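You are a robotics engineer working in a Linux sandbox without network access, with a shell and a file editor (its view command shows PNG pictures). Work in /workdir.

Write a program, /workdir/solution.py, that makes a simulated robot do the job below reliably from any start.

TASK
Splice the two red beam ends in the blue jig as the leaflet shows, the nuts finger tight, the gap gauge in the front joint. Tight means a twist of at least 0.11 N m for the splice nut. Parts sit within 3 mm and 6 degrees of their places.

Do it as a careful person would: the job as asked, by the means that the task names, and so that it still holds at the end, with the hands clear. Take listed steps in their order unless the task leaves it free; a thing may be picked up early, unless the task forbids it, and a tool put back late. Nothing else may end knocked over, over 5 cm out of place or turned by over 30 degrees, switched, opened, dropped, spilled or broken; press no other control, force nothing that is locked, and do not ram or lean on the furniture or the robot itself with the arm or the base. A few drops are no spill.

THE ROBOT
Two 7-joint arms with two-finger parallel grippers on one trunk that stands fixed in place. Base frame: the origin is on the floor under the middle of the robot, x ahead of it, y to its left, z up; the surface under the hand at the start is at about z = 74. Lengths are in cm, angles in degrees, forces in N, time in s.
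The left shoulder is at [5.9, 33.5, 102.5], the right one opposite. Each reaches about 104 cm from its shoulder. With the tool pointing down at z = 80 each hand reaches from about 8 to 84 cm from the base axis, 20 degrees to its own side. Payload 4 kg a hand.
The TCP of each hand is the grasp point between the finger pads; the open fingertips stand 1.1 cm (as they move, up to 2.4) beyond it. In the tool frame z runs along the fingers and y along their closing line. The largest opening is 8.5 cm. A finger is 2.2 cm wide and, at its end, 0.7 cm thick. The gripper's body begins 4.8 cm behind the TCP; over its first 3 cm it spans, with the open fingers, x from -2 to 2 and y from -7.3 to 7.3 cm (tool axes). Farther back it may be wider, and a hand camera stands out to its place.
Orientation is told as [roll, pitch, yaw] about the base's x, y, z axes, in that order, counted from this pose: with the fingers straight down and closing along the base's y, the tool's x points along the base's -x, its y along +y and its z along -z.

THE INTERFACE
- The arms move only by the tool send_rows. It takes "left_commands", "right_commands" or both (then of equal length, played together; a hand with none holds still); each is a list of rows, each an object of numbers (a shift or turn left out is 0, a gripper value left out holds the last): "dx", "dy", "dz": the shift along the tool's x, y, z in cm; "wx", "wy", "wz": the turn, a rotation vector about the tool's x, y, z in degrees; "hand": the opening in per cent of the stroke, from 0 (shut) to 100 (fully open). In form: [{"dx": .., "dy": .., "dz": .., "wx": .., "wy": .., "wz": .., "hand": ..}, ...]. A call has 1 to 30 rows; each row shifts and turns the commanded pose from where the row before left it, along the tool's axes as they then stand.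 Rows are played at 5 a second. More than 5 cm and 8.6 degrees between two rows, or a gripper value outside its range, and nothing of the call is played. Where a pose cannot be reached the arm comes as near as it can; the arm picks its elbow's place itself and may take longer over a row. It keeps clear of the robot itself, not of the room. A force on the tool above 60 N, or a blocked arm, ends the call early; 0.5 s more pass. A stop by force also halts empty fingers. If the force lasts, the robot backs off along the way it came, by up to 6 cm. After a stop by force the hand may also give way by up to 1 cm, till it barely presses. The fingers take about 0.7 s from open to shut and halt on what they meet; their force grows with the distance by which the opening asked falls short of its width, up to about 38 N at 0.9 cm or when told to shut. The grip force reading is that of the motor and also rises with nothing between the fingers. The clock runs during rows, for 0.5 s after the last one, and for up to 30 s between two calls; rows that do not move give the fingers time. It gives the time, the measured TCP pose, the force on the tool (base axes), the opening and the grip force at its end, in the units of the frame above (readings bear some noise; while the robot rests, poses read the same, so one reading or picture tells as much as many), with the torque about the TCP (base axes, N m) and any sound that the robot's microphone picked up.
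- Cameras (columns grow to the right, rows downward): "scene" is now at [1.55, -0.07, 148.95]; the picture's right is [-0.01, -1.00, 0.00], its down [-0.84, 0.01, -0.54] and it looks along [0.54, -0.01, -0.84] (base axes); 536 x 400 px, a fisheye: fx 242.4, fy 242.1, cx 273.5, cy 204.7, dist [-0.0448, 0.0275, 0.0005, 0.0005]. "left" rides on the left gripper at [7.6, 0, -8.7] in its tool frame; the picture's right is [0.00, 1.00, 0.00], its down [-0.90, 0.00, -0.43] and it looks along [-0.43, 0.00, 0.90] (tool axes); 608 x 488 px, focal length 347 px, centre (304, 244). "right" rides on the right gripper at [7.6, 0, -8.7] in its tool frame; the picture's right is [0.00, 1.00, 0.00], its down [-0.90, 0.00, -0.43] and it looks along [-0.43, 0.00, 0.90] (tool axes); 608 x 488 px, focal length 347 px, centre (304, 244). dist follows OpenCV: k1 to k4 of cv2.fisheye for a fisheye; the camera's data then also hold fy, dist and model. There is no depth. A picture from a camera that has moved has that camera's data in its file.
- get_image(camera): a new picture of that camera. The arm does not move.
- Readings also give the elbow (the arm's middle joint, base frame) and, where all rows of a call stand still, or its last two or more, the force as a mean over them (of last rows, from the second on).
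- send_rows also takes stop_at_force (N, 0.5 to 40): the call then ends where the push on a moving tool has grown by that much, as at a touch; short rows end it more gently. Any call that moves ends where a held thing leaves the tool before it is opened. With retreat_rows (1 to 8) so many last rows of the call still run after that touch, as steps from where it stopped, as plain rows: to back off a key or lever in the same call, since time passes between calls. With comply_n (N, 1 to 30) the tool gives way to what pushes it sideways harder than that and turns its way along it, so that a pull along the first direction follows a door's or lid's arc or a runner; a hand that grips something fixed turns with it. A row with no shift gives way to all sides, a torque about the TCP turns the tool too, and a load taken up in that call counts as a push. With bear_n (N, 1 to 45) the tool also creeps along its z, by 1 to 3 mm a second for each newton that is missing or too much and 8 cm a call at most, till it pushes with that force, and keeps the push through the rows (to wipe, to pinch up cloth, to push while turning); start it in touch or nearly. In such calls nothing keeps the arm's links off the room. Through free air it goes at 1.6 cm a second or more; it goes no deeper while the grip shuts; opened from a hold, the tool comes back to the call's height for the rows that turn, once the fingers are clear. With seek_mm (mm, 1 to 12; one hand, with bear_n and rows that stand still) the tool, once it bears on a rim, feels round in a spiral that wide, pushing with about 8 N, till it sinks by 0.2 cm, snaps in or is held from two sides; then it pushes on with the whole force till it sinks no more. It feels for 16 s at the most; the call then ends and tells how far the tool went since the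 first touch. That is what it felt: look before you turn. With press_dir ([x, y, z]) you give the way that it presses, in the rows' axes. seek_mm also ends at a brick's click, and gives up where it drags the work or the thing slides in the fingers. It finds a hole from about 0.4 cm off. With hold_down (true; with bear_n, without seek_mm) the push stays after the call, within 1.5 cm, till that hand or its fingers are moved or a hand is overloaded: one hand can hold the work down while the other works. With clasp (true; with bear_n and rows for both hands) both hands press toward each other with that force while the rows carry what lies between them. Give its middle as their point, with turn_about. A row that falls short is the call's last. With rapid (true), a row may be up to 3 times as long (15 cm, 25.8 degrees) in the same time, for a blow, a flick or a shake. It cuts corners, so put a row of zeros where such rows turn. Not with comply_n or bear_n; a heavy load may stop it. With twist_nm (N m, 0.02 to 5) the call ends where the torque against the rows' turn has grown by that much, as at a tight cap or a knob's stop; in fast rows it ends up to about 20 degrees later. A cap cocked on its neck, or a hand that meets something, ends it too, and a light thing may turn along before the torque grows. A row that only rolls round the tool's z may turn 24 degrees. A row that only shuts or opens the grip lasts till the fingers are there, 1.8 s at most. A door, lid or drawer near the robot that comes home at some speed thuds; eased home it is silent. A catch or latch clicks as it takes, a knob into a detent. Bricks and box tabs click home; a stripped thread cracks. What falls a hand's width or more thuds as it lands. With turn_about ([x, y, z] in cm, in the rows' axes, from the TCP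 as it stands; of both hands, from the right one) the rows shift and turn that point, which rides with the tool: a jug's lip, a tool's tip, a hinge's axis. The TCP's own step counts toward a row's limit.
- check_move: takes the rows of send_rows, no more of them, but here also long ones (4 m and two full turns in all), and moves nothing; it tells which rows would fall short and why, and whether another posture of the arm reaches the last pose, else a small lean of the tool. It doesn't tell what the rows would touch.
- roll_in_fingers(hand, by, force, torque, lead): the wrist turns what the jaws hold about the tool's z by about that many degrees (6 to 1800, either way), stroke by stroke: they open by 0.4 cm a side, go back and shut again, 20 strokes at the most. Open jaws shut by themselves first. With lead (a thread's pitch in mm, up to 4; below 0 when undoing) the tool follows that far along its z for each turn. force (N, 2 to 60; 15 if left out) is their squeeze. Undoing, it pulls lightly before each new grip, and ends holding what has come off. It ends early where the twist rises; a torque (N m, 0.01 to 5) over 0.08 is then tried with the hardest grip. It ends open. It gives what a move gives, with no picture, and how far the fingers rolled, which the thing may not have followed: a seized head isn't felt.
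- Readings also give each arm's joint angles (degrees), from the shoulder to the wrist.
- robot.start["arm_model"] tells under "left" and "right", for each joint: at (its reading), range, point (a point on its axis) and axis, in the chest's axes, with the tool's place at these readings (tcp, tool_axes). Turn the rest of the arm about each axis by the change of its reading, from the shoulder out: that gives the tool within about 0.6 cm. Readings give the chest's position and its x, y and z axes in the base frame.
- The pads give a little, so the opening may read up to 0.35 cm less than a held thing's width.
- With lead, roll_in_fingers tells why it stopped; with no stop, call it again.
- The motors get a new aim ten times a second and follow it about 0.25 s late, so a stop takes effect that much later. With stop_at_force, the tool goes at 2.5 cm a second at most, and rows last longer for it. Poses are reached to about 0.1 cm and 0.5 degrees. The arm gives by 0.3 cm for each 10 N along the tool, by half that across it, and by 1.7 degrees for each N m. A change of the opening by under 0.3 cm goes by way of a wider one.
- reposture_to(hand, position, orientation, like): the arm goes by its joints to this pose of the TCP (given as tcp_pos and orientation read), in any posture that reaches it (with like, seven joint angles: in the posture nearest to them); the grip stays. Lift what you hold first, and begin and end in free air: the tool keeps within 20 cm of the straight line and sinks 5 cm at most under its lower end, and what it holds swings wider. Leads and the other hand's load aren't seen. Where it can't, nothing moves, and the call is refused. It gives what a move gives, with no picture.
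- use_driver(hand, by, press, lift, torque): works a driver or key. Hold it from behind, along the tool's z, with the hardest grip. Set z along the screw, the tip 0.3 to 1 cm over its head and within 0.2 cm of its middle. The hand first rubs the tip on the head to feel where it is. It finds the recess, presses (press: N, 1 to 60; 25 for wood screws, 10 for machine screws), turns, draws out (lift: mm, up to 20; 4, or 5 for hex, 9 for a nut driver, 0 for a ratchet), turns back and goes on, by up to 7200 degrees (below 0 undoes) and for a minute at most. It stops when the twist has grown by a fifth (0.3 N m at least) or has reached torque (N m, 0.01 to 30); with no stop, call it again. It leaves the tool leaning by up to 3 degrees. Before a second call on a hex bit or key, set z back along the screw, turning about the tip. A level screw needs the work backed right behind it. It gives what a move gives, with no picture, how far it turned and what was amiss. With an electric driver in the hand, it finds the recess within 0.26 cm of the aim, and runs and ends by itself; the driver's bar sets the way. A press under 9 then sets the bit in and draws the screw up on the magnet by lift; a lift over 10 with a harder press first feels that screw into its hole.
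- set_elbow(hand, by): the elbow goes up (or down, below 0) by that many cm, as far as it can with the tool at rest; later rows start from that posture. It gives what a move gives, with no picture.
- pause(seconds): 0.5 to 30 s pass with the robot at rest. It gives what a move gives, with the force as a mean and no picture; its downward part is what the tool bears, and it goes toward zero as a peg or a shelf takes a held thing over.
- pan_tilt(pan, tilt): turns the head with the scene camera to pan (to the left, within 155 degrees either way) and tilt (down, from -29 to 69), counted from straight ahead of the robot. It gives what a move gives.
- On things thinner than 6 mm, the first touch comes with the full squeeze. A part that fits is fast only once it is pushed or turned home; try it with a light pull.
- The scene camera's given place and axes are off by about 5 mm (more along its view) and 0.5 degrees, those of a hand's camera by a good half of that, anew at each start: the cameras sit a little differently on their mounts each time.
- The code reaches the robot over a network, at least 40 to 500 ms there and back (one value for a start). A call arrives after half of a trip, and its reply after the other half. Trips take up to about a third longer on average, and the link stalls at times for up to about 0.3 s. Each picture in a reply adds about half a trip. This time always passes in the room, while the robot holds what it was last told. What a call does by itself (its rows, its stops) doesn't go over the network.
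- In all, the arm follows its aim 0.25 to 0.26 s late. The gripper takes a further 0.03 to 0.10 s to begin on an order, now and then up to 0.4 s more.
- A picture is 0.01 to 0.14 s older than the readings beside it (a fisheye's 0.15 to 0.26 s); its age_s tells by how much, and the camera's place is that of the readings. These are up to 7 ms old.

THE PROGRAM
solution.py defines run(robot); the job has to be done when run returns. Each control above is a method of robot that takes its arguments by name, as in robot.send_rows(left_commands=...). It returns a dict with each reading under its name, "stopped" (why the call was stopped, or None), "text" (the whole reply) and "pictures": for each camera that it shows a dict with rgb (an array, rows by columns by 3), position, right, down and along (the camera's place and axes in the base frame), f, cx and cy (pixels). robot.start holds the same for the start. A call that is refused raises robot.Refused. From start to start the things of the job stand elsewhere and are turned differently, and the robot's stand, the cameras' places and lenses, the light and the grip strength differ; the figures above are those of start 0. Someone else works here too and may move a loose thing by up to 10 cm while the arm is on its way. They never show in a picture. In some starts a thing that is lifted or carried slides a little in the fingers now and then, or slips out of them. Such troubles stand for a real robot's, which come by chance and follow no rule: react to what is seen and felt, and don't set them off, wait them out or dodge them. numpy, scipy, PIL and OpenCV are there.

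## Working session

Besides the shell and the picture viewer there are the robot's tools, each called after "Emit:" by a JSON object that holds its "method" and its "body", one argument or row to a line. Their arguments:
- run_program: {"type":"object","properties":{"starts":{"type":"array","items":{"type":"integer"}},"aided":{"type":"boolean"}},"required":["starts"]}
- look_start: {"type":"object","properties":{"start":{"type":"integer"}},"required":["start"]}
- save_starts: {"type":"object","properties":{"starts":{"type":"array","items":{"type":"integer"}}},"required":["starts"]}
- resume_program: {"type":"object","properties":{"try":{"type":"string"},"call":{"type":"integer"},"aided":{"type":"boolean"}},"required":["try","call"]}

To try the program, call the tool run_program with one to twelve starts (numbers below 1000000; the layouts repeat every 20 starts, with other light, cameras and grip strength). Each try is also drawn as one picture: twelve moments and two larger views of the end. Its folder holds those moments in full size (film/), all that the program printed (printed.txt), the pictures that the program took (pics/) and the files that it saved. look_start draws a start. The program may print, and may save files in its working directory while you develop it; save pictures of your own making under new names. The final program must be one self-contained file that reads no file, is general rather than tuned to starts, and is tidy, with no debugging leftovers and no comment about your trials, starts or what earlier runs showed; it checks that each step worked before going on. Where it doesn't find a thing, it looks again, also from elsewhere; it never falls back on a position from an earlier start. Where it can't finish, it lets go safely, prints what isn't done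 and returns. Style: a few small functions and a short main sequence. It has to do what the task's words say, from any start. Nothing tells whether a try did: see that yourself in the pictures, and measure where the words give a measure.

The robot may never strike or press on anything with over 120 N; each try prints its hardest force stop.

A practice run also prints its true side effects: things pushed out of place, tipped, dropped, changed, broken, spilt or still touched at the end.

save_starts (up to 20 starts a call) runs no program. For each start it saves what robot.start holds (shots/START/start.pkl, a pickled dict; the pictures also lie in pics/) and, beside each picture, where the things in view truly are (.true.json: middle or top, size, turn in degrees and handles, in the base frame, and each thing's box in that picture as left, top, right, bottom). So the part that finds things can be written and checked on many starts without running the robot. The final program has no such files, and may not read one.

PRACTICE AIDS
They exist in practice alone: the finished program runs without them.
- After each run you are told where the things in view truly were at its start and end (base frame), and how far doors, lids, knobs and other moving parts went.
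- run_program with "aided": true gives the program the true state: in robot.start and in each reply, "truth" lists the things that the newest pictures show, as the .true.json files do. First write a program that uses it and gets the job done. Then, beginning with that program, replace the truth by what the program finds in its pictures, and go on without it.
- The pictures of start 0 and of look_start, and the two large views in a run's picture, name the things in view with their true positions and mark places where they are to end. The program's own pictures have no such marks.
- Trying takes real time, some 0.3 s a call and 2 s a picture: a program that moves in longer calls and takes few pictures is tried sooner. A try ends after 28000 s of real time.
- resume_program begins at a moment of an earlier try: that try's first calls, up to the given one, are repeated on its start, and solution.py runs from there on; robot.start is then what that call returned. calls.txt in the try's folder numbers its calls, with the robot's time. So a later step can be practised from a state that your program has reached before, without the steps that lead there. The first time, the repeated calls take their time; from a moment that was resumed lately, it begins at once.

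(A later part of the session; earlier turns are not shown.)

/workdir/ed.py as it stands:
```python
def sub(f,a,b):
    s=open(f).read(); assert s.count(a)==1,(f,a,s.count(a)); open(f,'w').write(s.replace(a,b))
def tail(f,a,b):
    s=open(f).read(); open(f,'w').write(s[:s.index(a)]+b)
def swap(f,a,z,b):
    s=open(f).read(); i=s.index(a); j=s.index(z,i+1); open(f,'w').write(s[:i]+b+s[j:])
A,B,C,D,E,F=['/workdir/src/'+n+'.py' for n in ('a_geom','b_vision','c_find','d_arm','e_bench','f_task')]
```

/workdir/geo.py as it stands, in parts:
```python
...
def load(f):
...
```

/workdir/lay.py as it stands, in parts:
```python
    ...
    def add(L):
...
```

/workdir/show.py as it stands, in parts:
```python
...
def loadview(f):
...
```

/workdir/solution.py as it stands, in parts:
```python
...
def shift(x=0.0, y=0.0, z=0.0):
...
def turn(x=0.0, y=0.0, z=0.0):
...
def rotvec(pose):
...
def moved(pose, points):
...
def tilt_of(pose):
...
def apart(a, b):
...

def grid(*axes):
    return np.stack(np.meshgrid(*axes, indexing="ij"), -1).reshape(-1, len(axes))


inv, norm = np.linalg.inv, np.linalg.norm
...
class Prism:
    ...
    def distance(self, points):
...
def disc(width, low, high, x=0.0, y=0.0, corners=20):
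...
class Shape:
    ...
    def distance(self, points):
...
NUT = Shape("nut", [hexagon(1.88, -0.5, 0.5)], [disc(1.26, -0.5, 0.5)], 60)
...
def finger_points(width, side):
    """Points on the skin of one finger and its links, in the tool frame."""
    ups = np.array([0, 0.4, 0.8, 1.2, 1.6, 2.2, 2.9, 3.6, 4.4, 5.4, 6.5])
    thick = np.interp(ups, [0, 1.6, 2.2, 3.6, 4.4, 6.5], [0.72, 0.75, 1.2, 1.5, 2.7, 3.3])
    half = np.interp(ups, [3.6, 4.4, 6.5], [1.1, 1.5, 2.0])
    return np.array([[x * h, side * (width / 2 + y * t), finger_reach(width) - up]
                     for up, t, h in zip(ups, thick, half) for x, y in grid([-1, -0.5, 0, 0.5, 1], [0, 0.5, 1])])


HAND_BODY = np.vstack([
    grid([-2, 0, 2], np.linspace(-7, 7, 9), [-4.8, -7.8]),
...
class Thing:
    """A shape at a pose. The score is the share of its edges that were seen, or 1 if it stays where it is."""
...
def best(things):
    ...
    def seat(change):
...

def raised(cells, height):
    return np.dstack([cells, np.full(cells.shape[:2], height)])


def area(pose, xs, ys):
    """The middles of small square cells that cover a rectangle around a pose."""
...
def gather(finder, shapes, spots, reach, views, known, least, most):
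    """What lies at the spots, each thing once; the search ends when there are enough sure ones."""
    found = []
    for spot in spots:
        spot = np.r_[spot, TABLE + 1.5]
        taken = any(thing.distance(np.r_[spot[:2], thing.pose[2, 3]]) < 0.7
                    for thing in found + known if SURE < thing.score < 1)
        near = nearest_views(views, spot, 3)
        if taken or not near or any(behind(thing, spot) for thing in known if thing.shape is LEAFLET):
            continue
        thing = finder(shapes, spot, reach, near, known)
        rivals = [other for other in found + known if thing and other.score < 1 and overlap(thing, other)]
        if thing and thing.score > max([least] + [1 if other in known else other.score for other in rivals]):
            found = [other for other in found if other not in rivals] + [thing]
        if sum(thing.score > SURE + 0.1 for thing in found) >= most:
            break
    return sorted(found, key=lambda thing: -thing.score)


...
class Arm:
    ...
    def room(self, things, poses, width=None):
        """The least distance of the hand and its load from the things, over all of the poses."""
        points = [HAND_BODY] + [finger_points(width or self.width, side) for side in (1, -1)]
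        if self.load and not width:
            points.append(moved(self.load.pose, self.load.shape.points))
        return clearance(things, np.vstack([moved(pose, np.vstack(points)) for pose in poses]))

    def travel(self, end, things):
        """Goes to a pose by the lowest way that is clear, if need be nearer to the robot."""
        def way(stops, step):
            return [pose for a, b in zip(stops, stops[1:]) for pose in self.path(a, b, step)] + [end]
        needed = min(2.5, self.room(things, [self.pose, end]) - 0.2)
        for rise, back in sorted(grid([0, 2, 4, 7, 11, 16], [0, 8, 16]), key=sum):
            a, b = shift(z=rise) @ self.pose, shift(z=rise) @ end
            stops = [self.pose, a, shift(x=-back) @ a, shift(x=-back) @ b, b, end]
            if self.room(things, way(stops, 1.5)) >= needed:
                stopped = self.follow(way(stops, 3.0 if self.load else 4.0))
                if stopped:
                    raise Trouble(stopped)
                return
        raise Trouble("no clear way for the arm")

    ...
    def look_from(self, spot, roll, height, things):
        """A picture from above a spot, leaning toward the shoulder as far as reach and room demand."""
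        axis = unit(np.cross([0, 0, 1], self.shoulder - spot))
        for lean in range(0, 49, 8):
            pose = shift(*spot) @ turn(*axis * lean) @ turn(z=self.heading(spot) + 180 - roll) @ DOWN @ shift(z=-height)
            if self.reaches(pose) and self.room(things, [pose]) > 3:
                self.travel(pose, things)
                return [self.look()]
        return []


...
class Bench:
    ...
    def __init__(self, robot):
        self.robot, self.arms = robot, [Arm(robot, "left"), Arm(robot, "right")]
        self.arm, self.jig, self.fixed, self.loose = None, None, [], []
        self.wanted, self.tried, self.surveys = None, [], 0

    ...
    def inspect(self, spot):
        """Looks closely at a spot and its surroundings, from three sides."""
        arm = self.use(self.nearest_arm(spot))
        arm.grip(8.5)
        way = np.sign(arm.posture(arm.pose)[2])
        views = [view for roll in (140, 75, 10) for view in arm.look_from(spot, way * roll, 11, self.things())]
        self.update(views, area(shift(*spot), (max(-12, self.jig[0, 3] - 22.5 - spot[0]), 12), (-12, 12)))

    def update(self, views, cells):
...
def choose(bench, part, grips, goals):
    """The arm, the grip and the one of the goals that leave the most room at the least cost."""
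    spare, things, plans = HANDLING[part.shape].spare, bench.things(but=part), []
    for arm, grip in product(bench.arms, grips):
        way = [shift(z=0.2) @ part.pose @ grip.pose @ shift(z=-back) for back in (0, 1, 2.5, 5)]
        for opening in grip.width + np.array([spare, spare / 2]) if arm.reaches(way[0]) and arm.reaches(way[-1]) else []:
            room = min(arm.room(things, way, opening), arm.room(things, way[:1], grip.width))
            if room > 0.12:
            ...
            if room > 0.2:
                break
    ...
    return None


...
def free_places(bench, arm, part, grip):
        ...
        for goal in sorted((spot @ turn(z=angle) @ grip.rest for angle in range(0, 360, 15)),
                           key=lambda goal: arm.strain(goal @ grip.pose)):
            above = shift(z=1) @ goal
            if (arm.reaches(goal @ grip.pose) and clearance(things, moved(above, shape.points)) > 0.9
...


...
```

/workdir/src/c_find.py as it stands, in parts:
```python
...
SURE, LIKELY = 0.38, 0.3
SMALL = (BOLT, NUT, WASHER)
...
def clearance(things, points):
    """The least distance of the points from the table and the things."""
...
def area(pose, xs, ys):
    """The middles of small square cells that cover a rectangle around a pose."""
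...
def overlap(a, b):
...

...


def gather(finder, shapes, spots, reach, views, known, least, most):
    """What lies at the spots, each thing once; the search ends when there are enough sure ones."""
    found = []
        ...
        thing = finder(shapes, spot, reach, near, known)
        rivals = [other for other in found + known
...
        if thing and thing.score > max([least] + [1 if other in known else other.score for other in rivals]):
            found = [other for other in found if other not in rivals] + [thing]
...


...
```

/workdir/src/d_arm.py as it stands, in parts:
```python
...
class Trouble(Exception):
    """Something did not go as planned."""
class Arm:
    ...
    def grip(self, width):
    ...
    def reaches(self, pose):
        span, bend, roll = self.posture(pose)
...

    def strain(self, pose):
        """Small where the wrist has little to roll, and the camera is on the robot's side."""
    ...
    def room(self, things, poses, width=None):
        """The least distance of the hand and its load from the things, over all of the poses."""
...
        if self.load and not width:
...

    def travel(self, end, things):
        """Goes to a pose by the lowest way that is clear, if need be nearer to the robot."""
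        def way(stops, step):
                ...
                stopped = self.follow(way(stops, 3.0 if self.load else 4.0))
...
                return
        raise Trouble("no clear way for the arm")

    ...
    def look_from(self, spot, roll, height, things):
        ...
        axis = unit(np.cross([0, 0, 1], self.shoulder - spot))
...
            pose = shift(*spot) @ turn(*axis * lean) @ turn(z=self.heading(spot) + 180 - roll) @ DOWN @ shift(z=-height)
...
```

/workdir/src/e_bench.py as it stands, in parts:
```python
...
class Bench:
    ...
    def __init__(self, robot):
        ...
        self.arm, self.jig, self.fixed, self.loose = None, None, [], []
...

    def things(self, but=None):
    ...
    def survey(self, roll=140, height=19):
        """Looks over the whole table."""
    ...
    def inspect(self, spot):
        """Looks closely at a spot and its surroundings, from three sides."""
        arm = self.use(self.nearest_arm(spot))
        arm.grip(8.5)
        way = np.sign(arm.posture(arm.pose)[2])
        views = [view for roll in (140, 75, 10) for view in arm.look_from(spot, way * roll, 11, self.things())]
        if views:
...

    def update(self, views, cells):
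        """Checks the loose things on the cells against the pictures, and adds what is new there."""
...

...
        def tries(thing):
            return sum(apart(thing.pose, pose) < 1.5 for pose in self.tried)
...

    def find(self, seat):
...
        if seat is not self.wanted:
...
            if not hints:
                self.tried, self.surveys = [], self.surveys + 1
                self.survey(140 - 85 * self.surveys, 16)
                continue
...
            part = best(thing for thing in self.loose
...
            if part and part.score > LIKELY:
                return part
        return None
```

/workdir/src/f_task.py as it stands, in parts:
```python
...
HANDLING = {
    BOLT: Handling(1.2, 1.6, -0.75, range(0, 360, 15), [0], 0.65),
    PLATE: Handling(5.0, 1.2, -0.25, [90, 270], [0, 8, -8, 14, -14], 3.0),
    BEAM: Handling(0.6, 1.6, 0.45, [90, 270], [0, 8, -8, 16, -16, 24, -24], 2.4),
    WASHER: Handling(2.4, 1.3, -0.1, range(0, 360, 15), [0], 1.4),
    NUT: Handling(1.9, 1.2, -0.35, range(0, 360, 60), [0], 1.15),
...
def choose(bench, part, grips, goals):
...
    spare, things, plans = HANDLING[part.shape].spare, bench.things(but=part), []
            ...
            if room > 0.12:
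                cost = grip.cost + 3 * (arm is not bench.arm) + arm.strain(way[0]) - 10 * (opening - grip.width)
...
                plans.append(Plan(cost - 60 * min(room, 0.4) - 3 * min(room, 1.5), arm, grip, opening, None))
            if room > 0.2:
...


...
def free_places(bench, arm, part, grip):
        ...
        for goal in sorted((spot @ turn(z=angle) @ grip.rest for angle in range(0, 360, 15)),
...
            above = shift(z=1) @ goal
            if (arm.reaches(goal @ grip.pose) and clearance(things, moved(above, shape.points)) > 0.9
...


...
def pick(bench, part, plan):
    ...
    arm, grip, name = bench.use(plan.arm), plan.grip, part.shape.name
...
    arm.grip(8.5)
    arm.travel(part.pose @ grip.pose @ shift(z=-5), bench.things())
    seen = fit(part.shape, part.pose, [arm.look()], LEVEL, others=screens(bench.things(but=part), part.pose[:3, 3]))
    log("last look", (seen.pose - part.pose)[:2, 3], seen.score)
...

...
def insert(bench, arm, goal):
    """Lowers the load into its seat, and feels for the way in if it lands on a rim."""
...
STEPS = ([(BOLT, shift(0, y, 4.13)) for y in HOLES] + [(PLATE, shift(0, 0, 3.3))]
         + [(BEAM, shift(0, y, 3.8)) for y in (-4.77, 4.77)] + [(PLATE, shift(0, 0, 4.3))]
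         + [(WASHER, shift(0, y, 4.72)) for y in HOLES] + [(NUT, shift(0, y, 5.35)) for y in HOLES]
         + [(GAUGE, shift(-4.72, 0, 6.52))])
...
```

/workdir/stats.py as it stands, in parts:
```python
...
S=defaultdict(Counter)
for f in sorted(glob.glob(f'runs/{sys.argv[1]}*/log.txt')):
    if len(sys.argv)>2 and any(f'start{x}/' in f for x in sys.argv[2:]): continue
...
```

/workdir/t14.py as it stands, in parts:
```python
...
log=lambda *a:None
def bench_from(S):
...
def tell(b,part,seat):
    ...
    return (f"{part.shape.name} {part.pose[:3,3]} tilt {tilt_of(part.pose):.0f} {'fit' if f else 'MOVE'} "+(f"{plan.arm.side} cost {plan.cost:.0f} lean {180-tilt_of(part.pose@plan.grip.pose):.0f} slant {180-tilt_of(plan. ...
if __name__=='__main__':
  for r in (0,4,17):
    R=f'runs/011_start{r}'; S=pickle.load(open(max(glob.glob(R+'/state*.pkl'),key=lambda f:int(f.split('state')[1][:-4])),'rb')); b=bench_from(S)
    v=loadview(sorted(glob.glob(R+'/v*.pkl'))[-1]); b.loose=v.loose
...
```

```bash
cd /workdir && cp -r src old/src2 && python - <<'EOF'
from ed import *
sub(B,'thick = np.interp(ups, [0, 1.6, 2.2, 3.6, 4.4, 6.5], [0.72, 0.75, 1.2, 1.5, 2.7, 3.3])','thick = np.interp(ups, [0, 0.4, 2.9, 3.6, 4.4, 6.5], [0.72, 1.3, 1.35, 1.5, 2.7, 3.3])')
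swap(B,'HAND_BODY = ','\n\n# -----','''# The gripper's body, the wrist and the camera, as the middles of balls.
BALL = 0.8
HAND_BODY = np.vstack([
    grid([-1.5, 0, 1.5], np.linspace(-6.8, 6.8, 10), [-5.3, -7.8]),
    np.vstack([raised(disc(8.2, 0, 0, corners=14).outline, z) for z in (-9, -10.6, -12.2, -14, -16, -19, -24, -31)]),
    grid([8], [-4.2, -2.1, 0, 2.1, 4.2], [-13, -18]),
    grid([-5.6], [-1, 1], [-8, -10, -12]),
    moved(shift(7.6, 0, -8.7) @ turn(y=-25.5), grid([-1.8, 0, 1.8], [-1.8, 0, 1.8], [0, -1.5, -3])),
])
''')
sub(C,'''def raised(cells, height):
    return np.dstack([cells, np.full(cells.shape[:2], height)])


''','')
sub(A,'def grid(*axes):','''def raised(places, height):
    return np.insert(places, 2, height, axis=-1)


def grid(*axes):''')
sub(D,'''        return 28 < span < 70.5 and 15 < bend < 108 and abs(roll) < 150
''','''        ahead, aside, _ = pose[:3, 3] - 31 * pose[:3, 2]
        return 28 < span < 70.5 and 15 < bend < 108 and abs(roll) < 150 and ahead > 12 - 0.4 * min(0, aside * self.sign)
''')
swap(D,'        points = [HAND_BODY] +','\n    def travel','''        points = np.vstack([finger_points(width or self.width, side) for side in (1, -1)])
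        if self.load and not width:
            points = np.vstack([points, moved(self.load.pose, self.load.shape.points)])
        return min(clearance(things, np.vstack([moved(pose, some) for pose in poses])) - radius
                   for some, radius in ((points, 0), (HAND_BODY, BALL)))
''')
sub(D,'''                if stopped:
                    raise Trouble(stopped)
''','''                if stopped or norm((end - self.pose)[:3, 3]) > 1 or norm(rotvec(inv(end) @ self.pose)) > 3:
                    raise Trouble(stopped or "the arm fell short")
''')
sub(D,'for lean in range(0, 49, 8):','for lean in (0, 8, 16, 24, -8, -16, 32, 40, 48):')
sub(C,'''        rivals = [other for other in found + known if thing and other.score < 1 and overlap(thing, other)]
''','''        rivals = [other for other in found + known
                  if thing and (other.score < 1 or other.shape is thing.shape) and overlap(thing, other)]
''')
sub(E,'''        self.update(views, area(shift(*spot), (max(-12, self.jig[0, 3] - 22.5 - spot[0]), 12), (-12, 12)))
''','''        if views:
            self.update(views, area(shift(*spot), (np.clip(self.jig[0, 3] - 22.5 - spot[0], -12, 0), 12), (-12, 12)))
''')
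sub(E,'self.wanted, self.tried, self.surveys = None, [], 0','self.wanted, self.tried, self.gripped, self.surveys = None, [], [], 0')
tail(E,'    def find(self, seat):','''    def hints(self, seat):
        """The loose things to go for next: first those that lie in a seat's way, then those that may fill it."""
        def tries(thing):
            return sum(apart(thing.pose, pose) < 1.5 for pose in self.tried)
        fresh = [thing for thing in self.loose if thing.score > LIKELY and tries(thing) < 3]
        unsure = [thing for thing in self.loose if seat.shape in SMALL and thing.score < SURE and not tries(thing)]
        return sorted([thing for thing in fresh if thing.shape is seat.shape or blocks(thing, seat)] + unsure,
                      key=lambda thing: 0.1 * tries(thing) - thing.score - 0.3 * (thing.shape is seat.shape) - blocks(thing, seat))

    def find(self, seat):
        """The part to take next for a seat, as seen from close by just now; when no hint is left, the table is surveyed anew."""
        if seat is not self.wanted:
            self.wanted, self.tried, self.gripped, self.surveys = seat, [], [], 0
        while (hints := self.hints(seat)[:10 - len(self.tried)]) or self.surveys < 3:
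            if not hints:
                self.tried, self.surveys = [], self.surveys + 1
                self.survey(140 - 85 * self.surveys, 16)
                continue
            self.tried.append(hints[0].pose)
            self.inspect(hints[0].pose[:3, 3])
            part = best(thing for thing in self.loose
                        if apart(thing.pose, hints[0].pose) < 2 and (thing.shape is seat.shape or blocks(thing, seat)))
            if part and part.score > LIKELY:
                return part
        return None
''')
sub(C,'def gather(','''def blocks(thing, seat):
    """Whether a thing lies under a seat or close beside it."""
    shadow = raised(moved(thing.pose, thing.shape.points)[:, :2], seat.pose[2, 3])
    return seat.distance(shadow).min() < (1.5 if thing.shape.size < 3 else 0.5)


def gather(''')
sub(F,'''                cost = grip.cost + 3 * (arm is not bench.arm) + arm.strain(way[0]) - 10 * (opening - grip.width)
''','''                cost = grip.cost + 3 * (arm is not bench.arm) + arm.strain(way[0]) - 10 * (opening - grip.width)
                cost += 25 * sum(apart(way[0], old) < 1.5 and norm(rotvec(inv(old) @ way[0])) < 25 for old in bench.gripped)
''')
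sub(F,'"""The arm, the grip and the one of the goals that leave the most room at the least cost."""','"""The arm, the grip and the one of the goals that leave the most room at the least cost; a failed grip costs more."""')
sub(F,'''    arm.grip(8.5)
    arm.travel(part.pose @ grip.pose @ shift(z=-5), bench.things())
''','''    bench.gripped.append(part.pose @ grip.pose)
    arm.grip(8.5)
    arm.travel(part.pose @ grip.pose @ shift(z=-5), bench.things())
''')
sub(F,'''                           key=lambda goal: arm.strain(goal @ grip.pose)):
            above''','''                           key=lambda goal: arm.strain(goal @ grip.pose) + 5 * abs(goal[0, 2] + 0.2)):
            above''')
EOF
cat > t17.py <<'E'
from t14 import *
def at(run,n):
    R='runs/'+run.replace('_','_start'); S=pickle.load(open([f for f in sorted(glob.glob(R+'/state*.pkl')) if int(f[-8:-4])<=n][-1],'rb')); b=bench_from(S)
    v=loadview([f for f in sorted(glob.glob(R+'/v*.pkl')) if int(f[-8:-4])>n][0]); b.loose=v.loose; b.fixed=v.fixed
    k=sum(t.shape in HANDLING for t in b.fixed); return b,Thing(STEPS[k][0],b.jig@STEPS[k][1])
if __name__=='__main__':
  import re
  for run in sys.argv[1:]:
    seen=set()
    for l in open('runs/'+run.replace('_','_start')+'/log.txt'):
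        m=re.match(r'\[(\d+) .*FOUND [a-z ]*\[([^\]]*)\]',l)
        if m:
            p=np.array(m[2].split(),float)
            if tuple(p.round()) in seen or int(m[1])>1400: continue
            seen.add(tuple(p.round())); b,seat=at(run,int(m[1])); part=min(b.loose,key=lambda t:norm(t.pose[:3,3]-p))
            if 'MOVE' in l and tilt_of(part.pose)<1 and part.shape is not NUT: continue
            txt,f,plan=tell(b,part,seat)
            if not f or plan.opening-plan.grip.width<1: print(run,m[1],txt,flush=True)
E
export OMP_NUM_THREADS=1 OPENBLAS_NUM_THREADS=1; (python t17.py 015_{28,33,20,21,23} > tmp/o1 2>&1 &  python t17.py 015_{24,27,34,37,39} > tmp/o2 2>&1; wait); cat tmp/o1 tmp/o2 | sed 's/  */ /g'
```

```text
015_28 183 bolt [39.03 -4.82 74.83] tilt 96 MOVE right cost -0 lean 0 slant 96 yaw -178 w 1.1/2.7 at [ 0.5 -0. 1.77] rest 96 9s
015_28 254 bolt [ 31.52 -29.59 74.84] tilt 97 MOVE left cost 2 lean 0 slant 97 yaw -6 w 1.1/2.7 at [-0.5 -0. 1.77] rest 97 4s
015_33 217 bolt [60.69 1.1 74.75] tilt 97 MOVE right cost 4 lean 0 slant 97 yaw 1 w 1.1/2.7 at [0.5 0. 2.01] rest 97 8s
015_33 248 bolt [36.44 14.09 74.72] tilt 98 MOVE right cost 3 lean 0 slant 98 yaw -29 w 1.1/2.7 at [0.5 0. 2.01] rest 98 7s
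015_33 1263 nut [ 41.38 -35.61 74.97] tilt 35 MOVE right cost -14 lean 24 slant 11 yaw 88 w 2.2/3.4 at [ 0. -0. 2.31] rest 0 28s
015_20 610 nut [ 50.71 -41.27 74.5 ] tilt 0 MOVE right cost -22 lean 0 slant 0 yaw 87 w 2.1/3.3 at [-0.4 0. 2.06] rest 0 32s
015_20 674 nut [ 54.63 -16.48 74.91] tilt 34 MOVE right cost -14 lean 24 slant 10 yaw 89 w 2.2/3.4 at [0. 0. 2.31] rest 0 60s
015_21 519 washer [ 45.3 -26.02 75.52] tilt 35 MOVE right cost -23 lean 12 slant 23 yaw -180 w 2.4/3.7 at [0.4 0. 2.05] rest 0 35s
015_21 588 washer [51.95 -7.72 78.63] tilt 11 MOVE right cost -7 lean 12 slant 1 yaw 177 w 2.4/3.7 at [-0.75 -0. 2.3 ] rest 0 83s
015_23 229 bolt [65.04 -5.64 74.84] tilt 97 MOVE right cost -0 lean 0 slant 97 yaw 178 w 1.1/2.7 at [-0.5 -0. 1.77] rest 97 7s
015_23 260 bolt [41.53 8.01 74.8 ] tilt 97 MOVE right cost -11 lean 48 slant 49 yaw -46 w 1.1/2.7 at [-0.02 -0. 2.65] rest 0 6s
015_23 560 washer [ 45.46 -15.71 75.55] tilt 31 MOVE right cost -15 lean 12 slant 19 yaw -178 w 2.4/3.7 at [ 0. -0. 1.8] rest 0 49s
015_23 748 nut [ 48.35 -35.74 74.99] tilt 35 MOVE right cost -17 lean 0 slant 35 yaw 89 w 2.2/3.4 at [-0.75 -0. 1.81] rest 0 28s
015_23 817 nut [ 51.36 -11.47 75.03] tilt 33 MOVE left cost -20 lean 24 slant 9 yaw 91 w 2.0/3.2 at [-0. 0. 2.06] rest 0 62s
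015_24 212 bolt [ 38.65 -16.73 74.78] tilt 96 MOVE right cost 3 lean 0 slant 96 yaw 178 w 1.1/2.7 at [0.5 0. 1.77] rest 96 6s
015_24 587 nut [ 48.37 -25.57 74.5 ] tilt 0 MOVE right cost -21 lean 0 slant 0 yaw -93 w 2.2/3.4 at [-0.4 0. 2.06] rest 0 62s
015_34 806 nut [ 54.59 -16.31 74.92] tilt 29 MOVE right cost -15 lean 0 slant 29 yaw 89 w 2.1/3.3 at [ 0.75 -0. 1.81] rest 0 59s
015_37 237 bolt [44.98 6.68 74.75] tilt 96 MOVE right cost -20 lean 48 slant 48 yaw 2 w 1.1/2.7 at [ 0.38 -0. 2.41] rest 0 10s
015_37 545 washer [ 45.61 -30.91 75.45] tilt 27 MOVE right cost -20 lean 12 slant 15 yaw 179 w 2.4/3.7 at [ 0. -0. 2.05] rest 0 35s
015_37 781 nut [ 51.49 -15.97 74.95] tilt 89 MOVE right cost 19 lean 36 slant 53 yaw 79 w 2.2/2.8 at [ 0.4 -0. 2.31] rest 0 46s
```

```bash
cd /workdir && wc -l src/*.py && cat src/a_geom.py src/b_vision.py
```

```text
  191 src/a_geom.py
  217 src/b_vision.py
  230 src/c_find.py
  145 src/d_arm.py
  110 src/e_bench.py
  336 src/f_task.py
 1229 total
"""Beam splice: find every part by fitting its edges in the hand cameras, then stack the parts by touch.

Lengths are in cm, angles in degrees; poses are 4 x 4 matrices in the base frame.
"""
from collections import Counter, namedtuple
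from contextlib import suppress
from itertools import product

import cv2
import numpy as np
from scipy import ndimage
from scipy.spatial.transform import Rotation

TABLE = 74.0
HOLES = (7.05, 2.45, -2.45, -7.05)  # along the jig
THREAD = 1.05  # how far a nut runs down its bolt
PITCH = 1.75  # mm
TWIST = 0.16  # N m: finger tight, with a margin


# ---------------------------------------------------------------- poses

def shift(x=0.0, y=0.0, z=0.0):
    pose = np.eye(4)
    pose[:3, 3] = x, y, z
    return pose


def turn(x=0.0, y=0.0, z=0.0):
    pose = np.eye(4)
    pose[:3, :3] = cv2.Rodrigues(np.radians([x, y, z]))[0]
    return pose


def rotvec(pose):
    return Rotation.from_matrix(pose[:3, :3]).as_rotvec(degrees=True)


def moved(pose, points):
    return points @ pose[:3, :3].T + pose[:3, 3]


def placed(pose, position):
    pose = pose.copy()
    pose[:3, 3] = position
    return pose


def yaw_of(pose):
    return np.degrees(np.arctan2(-pose[0, 1], pose[1, 1]))


def tilt_of(pose):
    return np.degrees(np.arccos(np.clip(pose[2, 2], -1, 1)))


def wrap(angle, period=360.0):
    return (angle + period / 2) % period - period / 2


def unit(vectors):
    return vectors / (norm(vectors, axis=-1, keepdims=True) + 1e-9)


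def apart(a, b):
    return norm(a[:2, 3] - b[:2, 3])


def raised(places, height):
    return np.insert(places, 2, height, axis=-1)


def grid(*axes):
    return np.stack(np.meshgrid(*axes, indexing="ij"), -1).reshape(-1, len(axes))


inv, norm = np.linalg.inv, np.linalg.norm
DOWN = turn(y=180)


# ---------------------------------------------------------------- shapes

class Prism:
    """A convex outline drawn up from z = low to z = high."""

    def __init__(self, outline, low, high):
        self.outline, self.low, self.high = np.array(outline, float), low, high
        self.sides = np.roll(self.outline, -1, 0) - self.outline
        self.normals = unit(self.sides[:, ::-1] * [1, -1])
        self.offsets = (self.normals * self.outline).sum(1)
        self.middle = self.outline.mean(0)
        self.radius = norm(self.outline[0] - self.middle) if len(outline) > 8 else None

    def distance(self, points):
        x, y, z = points[..., 0], points[..., 1], points[..., 2]
        if self.radius:
            walls = [np.hypot(x - self.middle[0], y - self.middle[1]) - self.radius]
        else:
            walls = [x * n[0] + y * n[1] - d for n, d in zip(self.normals, self.offsets)]
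        return np.maximum.reduce(walls + [self.low - z, z - self.high])

    def edges(self, step):
        """Rows of point, direction and radius; a radius marks the outline of a round wall."""
        def spread(length):
            count = max(1, round(length / step))
            return (np.arange(count) + 0.5) / count
        heights = self.low + (self.high - self.low) * spread(self.high - self.low)
        rows = [[*(corner + t * side), z, *unit(side), 0, 0] for corner, side in zip(self.outline, self.sides)
                for t in spread(norm(side)) for z in (self.low, self.high)]
        if self.radius:
            return rows + [[*self.middle, z, 0, 0, 1, r] for z in heights for r in (self.radius, -self.radius)]
        return rows + [[*corner, z, 0, 0, 1, 0] for corner in self.outline for z in heights]


def box(length, width, low, high, x=0.0, y=0.0):
    return Prism(np.array([[1, 1], [-1, 1], [-1, -1], [1, -1]]) * [length / 2, width / 2] + [x, y], low, high)


def disc(width, low, high, x=0.0, y=0.0, corners=20):
    angles = np.arange(corners) * 2 * np.pi / corners
    radius = width / 2 / np.cos(np.pi / corners)
    return Prism(radius * np.c_[np.cos(angles), np.sin(angles)] + [x, y], low, high)


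def hexagon(width, low, high, x=0.0, y=0.0):
    return disc(width, low, high, x, y, 6)


def screw(width, low, x, y):
    return disc(width, low, low + 0.2, x, y, 12), disc(0.68 * width, low + 0.2, low + 0.42 * width, x, y, 9)


class Shape:
    """Prisms with holes; period is the turn about z after which the shape looks the same."""

    def __init__(self, name, solids, holes=(), period=360, step=0.3):
        self.name, self.solids, self.holes, self.period, self.step = name, solids, holes, period, step
        rows = [row for prism in solids for row in prism.edges(step)]
        rows += [row for prism in holes for row in prism.edges(0.3) if not row[5]]
        rows = np.array(rows)
        self.points, self.directions, self.radii = rows[:, :3], rows[:, 3:6], rows[:, 6:]
        self.size = norm(self.points, axis=1).max()

    def distance(self, points):
        inside = np.minimum.reduce([prism.distance(points) for prism in self.solids])
        return np.maximum.reduce([inside] + [-prism.distance(points) for prism in self.holes])

    def foot(self, pose):
        """How far the lowest point lies under the middle."""
        return -(self.points @ pose[2, :3]).min()

    def hides(self, points, eye):
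        reach = np.geomspace(0.08, min(1.5 * self.size, 7), 12)[:, None, None]
        return (self.distance(points + reach * unit(eye - points)) < -0.012).any(0)

    def seen_from(self, eye):
        """The points and directions of the edges that an eye sees, all in the shape's own frame."""
        points = self.points + self.radii * unit(np.cross(self.directions, eye - self.points))
        seen = ~self.hides(points, eye)
        return points[seen], self.directions[seen]


BOLT = Shape("bolt", [hexagon(1.88, -1.88, -1.13), disc(1.08, -1.13, 1.88)], period=60)
NUT = Shape("nut", [hexagon(1.88, -0.5, 0.5)], [disc(1.26, -0.5, 0.5)], 60)
WASHER = Shape("washer", [disc(2.4, -0.12, 0.12, corners=28)], [disc(1.35, -0.12, 0.12)], 15)
PLATE = Shape("cover plate", [box(5, 18.4, -0.3, 0.3)], [disc(1.35, -0.3, 0.3, y=y) for y in HOLES], 180, 0.6)
BEAM = Shape("beam end", [box(0.55, 9, -2.75, 2.75, x) for x in (4.725, -4.725)] + [box(9.4, 9, -0.2, 0.2)],
             [disc(1.35, -0.2, 0.2, y=y) for y in (2.3, -2.3)], 180, 0.6)
GAUGE = Shape("gap gauge", [box(1.7, 3.2, -1.4, 1.4)], [box(0.66, 3.2, -1.4, 0)], 180)
JIG = Shape("jig", [box(13.95, 24.95, 0, 0.95), box(4.35, 18.95, 0.95, 2.9)]
            + [part for x, y in grid([5.7, -5.7], [11.2, -11.2]) for part in screw(1.5, 1, x, y)],
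            [hexagon(2.05, 2.25, 2.9, y=y) for y in HOLES], 180, 0.8)
BOARD = Shape("board", [box(19, 23, 0, 0.8), *screw(1.05, 0.8, 8.7, 10.7), *screw(1.05, 0.8, -8.7, -10.7)]
              + [box(2.5, 1.5, 0.8, 1.6, -6.2, y) for y in (7.5, 2.5, -2.5, -7.5)], step=0.8)
RACK = Shape("rack", [box(15, 14.4, 0, 0.6), box(14, 1.6, 0.6, 2, y=4.65), box(14, 1.6, 0.6, 2, y=-4.65),
                      *screw(1.05, 0.6, 0, 0)], period=180, step=0.8)
LEAFLET = Shape("leaflet", [box(30, 45, -6, 0, x=15)], step=3)

# The ways in which a part may lie: its tilt and the step in which its heading is tried.
RESTS = {
    BOLT: [turn(z=a) for a in range(0, 60, 12)] + [turn(z=a) @ shift(y=-0.6) @ turn(x=97) for a in range(0, 360, 12)],
    NUT: [turn(z=a) for a in range(0, 60, 12)] + [turn(z=a) @ turn(x=34) for a in range(0, 360, 18)]
    + [turn(z=a) @ turn(x=90) for a in range(0, 180, 15)],
    WASHER: [turn()] + [turn(z=a) @ turn(x=27) for a in range(0, 360, 30)],
    GAUGE: [turn(z=a) @ rest for rest in (turn(), turn(y=90), turn(x=90)) for a in range(0, 360, 10)][18:],
    PLATE: [turn(z=a) @ shift(y=y) for y in HOLES for a in range(0, 180, 4)],
    BEAM: [turn(z=a) for a in range(0, 180, 5)],
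    BOARD: [turn(z=a) for a in range(-24, 25, 3)],
    RACK: [turn(z=a) for a in range(-24, 25, 3)],
}
ASKEW = [turn(z=a) @ turn(x=b) @ turn(y=c) for a, b, c in grid(range(0, 180, 6), [*range(-40, 41, 10), 90], range(0, 180, 15))]


# ---------------------------------------------------------------- the hand's own shape

def finger_reach(width):
    """How far the fingertips stand beyond the TCP at an opening."""
    return float(np.interp(width, [0, 1.3, 2.45, 3.2, 4.1, 5.05, 6, 7.2, 8.5],
                           [2.4, 2.43, 2.4, 2.33, 2.23, 2.09, 1.88, 1.56, 1.09]))


def finger_points(width, side):
    """Points on the skin of one finger and its links, in the tool frame."""
    ups = np.array([0, 0.4, 0.8, 1.2, 1.6, 2.2, 2.9, 3.6, 4.4, 5.4, 6.5])
    thick = np.interp(ups, [0, 0.4, 2.9, 3.6, 4.4, 6.5], [0.72, 1.3, 1.35, 1.5, 2.7, 3.3])
    half = np.interp(ups, [3.6, 4.4, 6.5], [1.1, 1.5, 2.0])
    return np.array([[x * h, side * (width / 2 + y * t), finger_reach(width) - up]
                     for up, t, h in zip(ups, thick, half) for x, y in grid([-1, -0.5, 0, 0.5, 1], [0, 0.5, 1])])


# The gripper's body, the wrist and the camera, as the middles of balls.
BALL = 0.8
HAND_BODY = np.vstack([
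    grid([-1.5, 0, 1.5], np.linspace(-6.8, 6.8, 10), [-5.3, -7.8]),
    np.vstack([raised(disc(8.2, 0, 0, corners=14).outline, z) for z in (-9, -10.6, -12.2, -14, -16, -19, -24, -31)]),
    grid([8], [-4.2, -2.1, 0, 2.1, 4.2], [-13, -18]),
    grid([-5.6], [-1, 1], [-8, -10, -12]),
    moved(shift(7.6, 0, -8.7) @ turn(y=-25.5), grid([-1.8, 0, 1.8], [-1.8, 0, 1.8], [0, -1.5, -3])),
])


# ---------------------------------------------------------------- pictures

def lookup(image, pixels, order=cv2.INTER_LINEAR):
    return cv2.remap(image, pixels.astype(np.float32), None, order)


def camera_pose(picture):
    return np.vstack([np.column_stack([picture[key] for key in ("right", "down", "along", "position")]), [0, 0, 0, 1]])


class View:
    """A picture of a hand camera, with its edges worked out and the fingers masked."""

    def __init__(self, picture, arm):
        self.rgb, self.focus = picture["rgb"], picture["f"]
        self.centre = np.array([picture["cx"], picture["cy"]]) - 0.5
        self.tool, self.pose = arm.pose, arm.pose @ arm.mount
        free = np.ones(self.rgb.shape[:2], np.float32)
        free[-40:] = 0
        for side in (1, -1):
            for section in np.lib.stride_tricks.sliding_window_view(finger_points(arm.width, side), (30, 3))[::15, 0]:
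                cv2.fillConvexPoly(free, cv2.convexHull(self.project(moved(arm.pose, section)).astype(np.int32)), 0)
        self.free = cv2.erode(free, np.ones((9, 9)), borderValue=0)
        smooth = cv2.GaussianBlur(np.sqrt(self.rgb.astype(np.float32) + 8) * 20, (0, 0), 0.8)
        self.gx, self.gy = cv2.Scharr(smooth, -1, 1, 0) / 32, cv2.Scharr(smooth, -1, 0, 1) / 32
        doubled = np.dstack([(self.gx ** 2 - self.gy ** 2).sum(2), (2 * self.gx * self.gy).sum(2)])
        power = norm(doubled, axis=2)
        floor = max(10 * np.median(power[self.free > 0]), 14)
        self.lines = doubled * (self.free / (power + floor + 0.7 * cv2.GaussianBlur(power, (0, 0), 1.5)))[..., None]
        self.blurs = {0: self.lines}

    def project(self, points):
        local = (points - self.pose[:3, 3]) @ self.pose[:3, :3]
        return self.centre + self.focus * local[..., :2] / np.maximum(local[..., 2:], 0.1)

    def shows(self, points):
        return lookup(self.free, self.project(points).reshape(1, -1, 2))[0] > 0.99

    def field(self, blur):
        """Edge directions as doubled angles, so that dark-to-bright equals bright-to-dark."""
        if blur not in self.blurs:
            self.blurs[blur] = cv2.GaussianBlur(self.lines, (0, 0), blur)
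        return self.blurs[blur]

    def overlook(self, things):
        """Masks the edges of known things, so that they are not taken for something else."""
        for thing in things:
            if thing.shape is LEAFLET:
                continue
            points, normals = self.outline(thing.shape, thing.pose)
            if thing.shape is BOARD:
                bare = abs(points).max(1) > 8.4
                points, normals = points[bare], normals[bare]
            points = moved(thing.pose, points)
            half = 0.55 * thing.shape.step * self.focus / norm(points - self.pose[:3, 3], axis=1, keepdims=True)
            middles, along = self.project(points), half * normals[:, ::-1] * [1, -1]
            cv2.polylines(self.free, np.stack([middles - along, middles + along], 1).round().astype(np.int32), False, 0, 3)
        self.lines *= self.free[..., None]
        self.blurs = {0: self.lines}
        return self

    def outline(self, shape, pose, others=()):
        """The shape's visible edge points in its own frame, with their normals in the picture."""
        eye = self.pose[:3, 3]
        points, directions = shape.seen_from(moved(inv(pose), eye))
        for other in others:
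            seen = ~other.shape.hides(moved(inv(other.pose) @ pose, points), moved(inv(other.pose), eye))
            points, directions = points[seen], directions[seen]
        along = self.project(moved(pose, points + 0.01 * directions)) - self.project(moved(pose, points))
        long = norm(along, axis=1) > 0.003 * self.focus / norm(eye - pose[:3, 3])
        return points[long], unit(along[long])[:, ::-1] * [1, -1]

    def nearest_edges(self, shape, pose, reach, others=()):
        """Edge points of the shape, the picture's edges within reach pixels of them, and the normals."""
        points, normals = self.outline(shape, pose, others)
        if not len(points):
            return points, normals, normals
        pixels, steps = self.project(moved(pose, points)), np.arange(-reach - 0.5, reach + 0.6, 0.5)
        across = pixels[:, None] + steps[:, None] * normals[:, None]
        gx, gy = lookup(self.gx, across, cv2.INTER_CUBIC), lookup(self.gy, across, cv2.INTER_CUBIC)
        slope = norm(gx * normals[:, None, :1] + gy * normals[:, None, 1:], axis=2)
        aligned = (slope ** 2 > 0.75 * (gx ** 2 + gy ** 2).sum(2))[:, 1:-1]
        before, at, after = slope[:, :-2], slope[:, 1:-1], slope[:, 2:]
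        merit = (aligned & (at >= before) & (at > after) & (at > 2.5)) * at / (at + 10) * np.exp(-(steps[1:-1] / reach) ** 2)
        offsets = steps[1:-1] + 0.25 * (before - after) / np.minimum(before - 2 * at + after, -1e-6)
        found = pixels + np.take_along_axis(offsets, merit.argmax(1)[:, None], 1) * normals
        good = (merit.max(1) > 0) & self.shows(moved(pose, points))
        return points[good], found[good], normals[good]


# ---------------------------------------------------------------- fitting shapes to pictures

class Thing:
    """A shape at a pose. The score is the share of its edges that were seen, or 1 if it stays where it is."""

    def __init__(self, shape, pose, score=1.0):
        self.shape, self.pose, self.score = shape, pose, score

    def distance(self, points):
        return self.shape.distance(moved(inv(self.pose), points))


def agreement(shape, pose, views, offsets=np.zeros((1, 3)), blur=0, others=()):
    """For each offset of the pose, the share of the shape's edges that the pictures show."""
    total, weight, thin = 0.0, 0.0, len(shape.points) // 110 + 1 if blur else 1
    for view in views:
        points, normals = view.outline(shape, pose, others)
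        if len(points):
            pixels = view.project(moved(pose, points[::thin]) + offsets[:, None])
            nx, ny = normals[::thin].T
            field = lookup(view.field(blur), pixels)
            total = total + field[..., 0] @ (nx * nx - ny * ny) + field[..., 1] @ (2 * nx * ny)
            weight = weight + lookup(view.free, pixels).sum(1)
    return total / np.maximum(weight, 0.25 * len(views) * len(shape.points) / thin + 1) + np.zeros(len(offsets))


def solve(errors, count, scale, stiffness):
    """A few robust Gauss-Newton steps from zero; stiffness holds back what the errors leave open."""
    start = errors(np.zeros(count))
    slopes = np.column_stack([(errors(step) - start) / 1e-3 for step in np.eye(count) * 1e-3])
    change = np.zeros(count)
    for _ in range(5):
        weighted = slopes.T / (1 + ((start + slopes @ change) / scale) ** 2)
        change = -np.linalg.solve(weighted @ slopes + np.diag(stiffness), weighted @ start)
    return change


def nudged(pose, change):
    return placed(turn(*change[3:6]) @ pose, pose[:3, 3] + change[:3])


def misfit(views, pose, edges):
    return np.concatenate([((view.project(moved(pose, points)) - found) * normals).sum(1)
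                           for view, (points, found, normals) in zip(views, edges)])


FREE = np.array([20, 20, 20, 0.03, 0.03, 0.03])
LEVEL = np.array([20, 20, 1e12, 1e12, 1e12, 0.03])
PINCHED = np.array([100, 2e4, 100, 3, 0.1, 0.1])


def fit(shape, pose, views, stiffness=FREE, reaches=(5, 4, 3, 2, 2), others=()):
    """The pose drawn onto the pictures' edges."""
    for reach in reaches:
        edges = [view.nearest_edges(shape, pose, reach, others) for view in views]
        pose = nudged(pose, solve(lambda c: misfit(views, nudged(pose, c), edges), 6, reach / 4, stiffness))
    return Thing(shape, pose, float(agreement(shape, pose, views, others=others)[0]))


def search(shape, poses, views, offsets, blur, keep=1, others=()):
    """The best few of the poses, each at the best of the offsets."""
    found = []
    for pose in poses:
        scores = agreement(shape, pose, views, offsets, blur, others)
        found.append((scores.max(), shift(*offsets[scores.argmax()]) @ pose))
    return [pose for _, pose in sorted(found, key=lambda item: -item[0])[:keep]]


def around(reach, step, heights=(0,)):
    steps = np.arange(-reach, reach + step / 2, step)
    return grid(steps, steps, heights)


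def best(things):
    return max(things, key=lambda thing: thing.score, default=None)


def fit_mount(views, mount, jig):
    """The camera's true seat on the hand and the jig's pose, from pictures taken from all sides."""
    def seat(change):
        for view in views:
            view.pose = view.tool @ nudged(mount, change)
        return nudged(mount, change)

    def errors(change):
        seat(change[6:])
        return misfit(views, nudged(jig, change), edges)

    edges = []
    for view in views:
        own = search(JIG, [jig @ turn(z=yaw) for yaw in (-1.5, 0, 1.5)], [view], around(1.5, 0.15), 1.5)[0]
        edges.append(view.nearest_edges(JIG, fit(JIG, own, [view], FREE * 300).pose, 2))
    for reach in (4, 3, 2, 2, 2):
        change = solve(errors, 12, 3 if reach == 4 else reach / 5, np.r_[LEVEL, FREE])
        jig, mount = nudged(jig, change), seat(change[6:])
        edges = [view.nearest_edges(JIG, jig, reach) for view in views]
    return mount, Thing(JIG, jig, float(agreement(JIG, jig, views)[0]))
```

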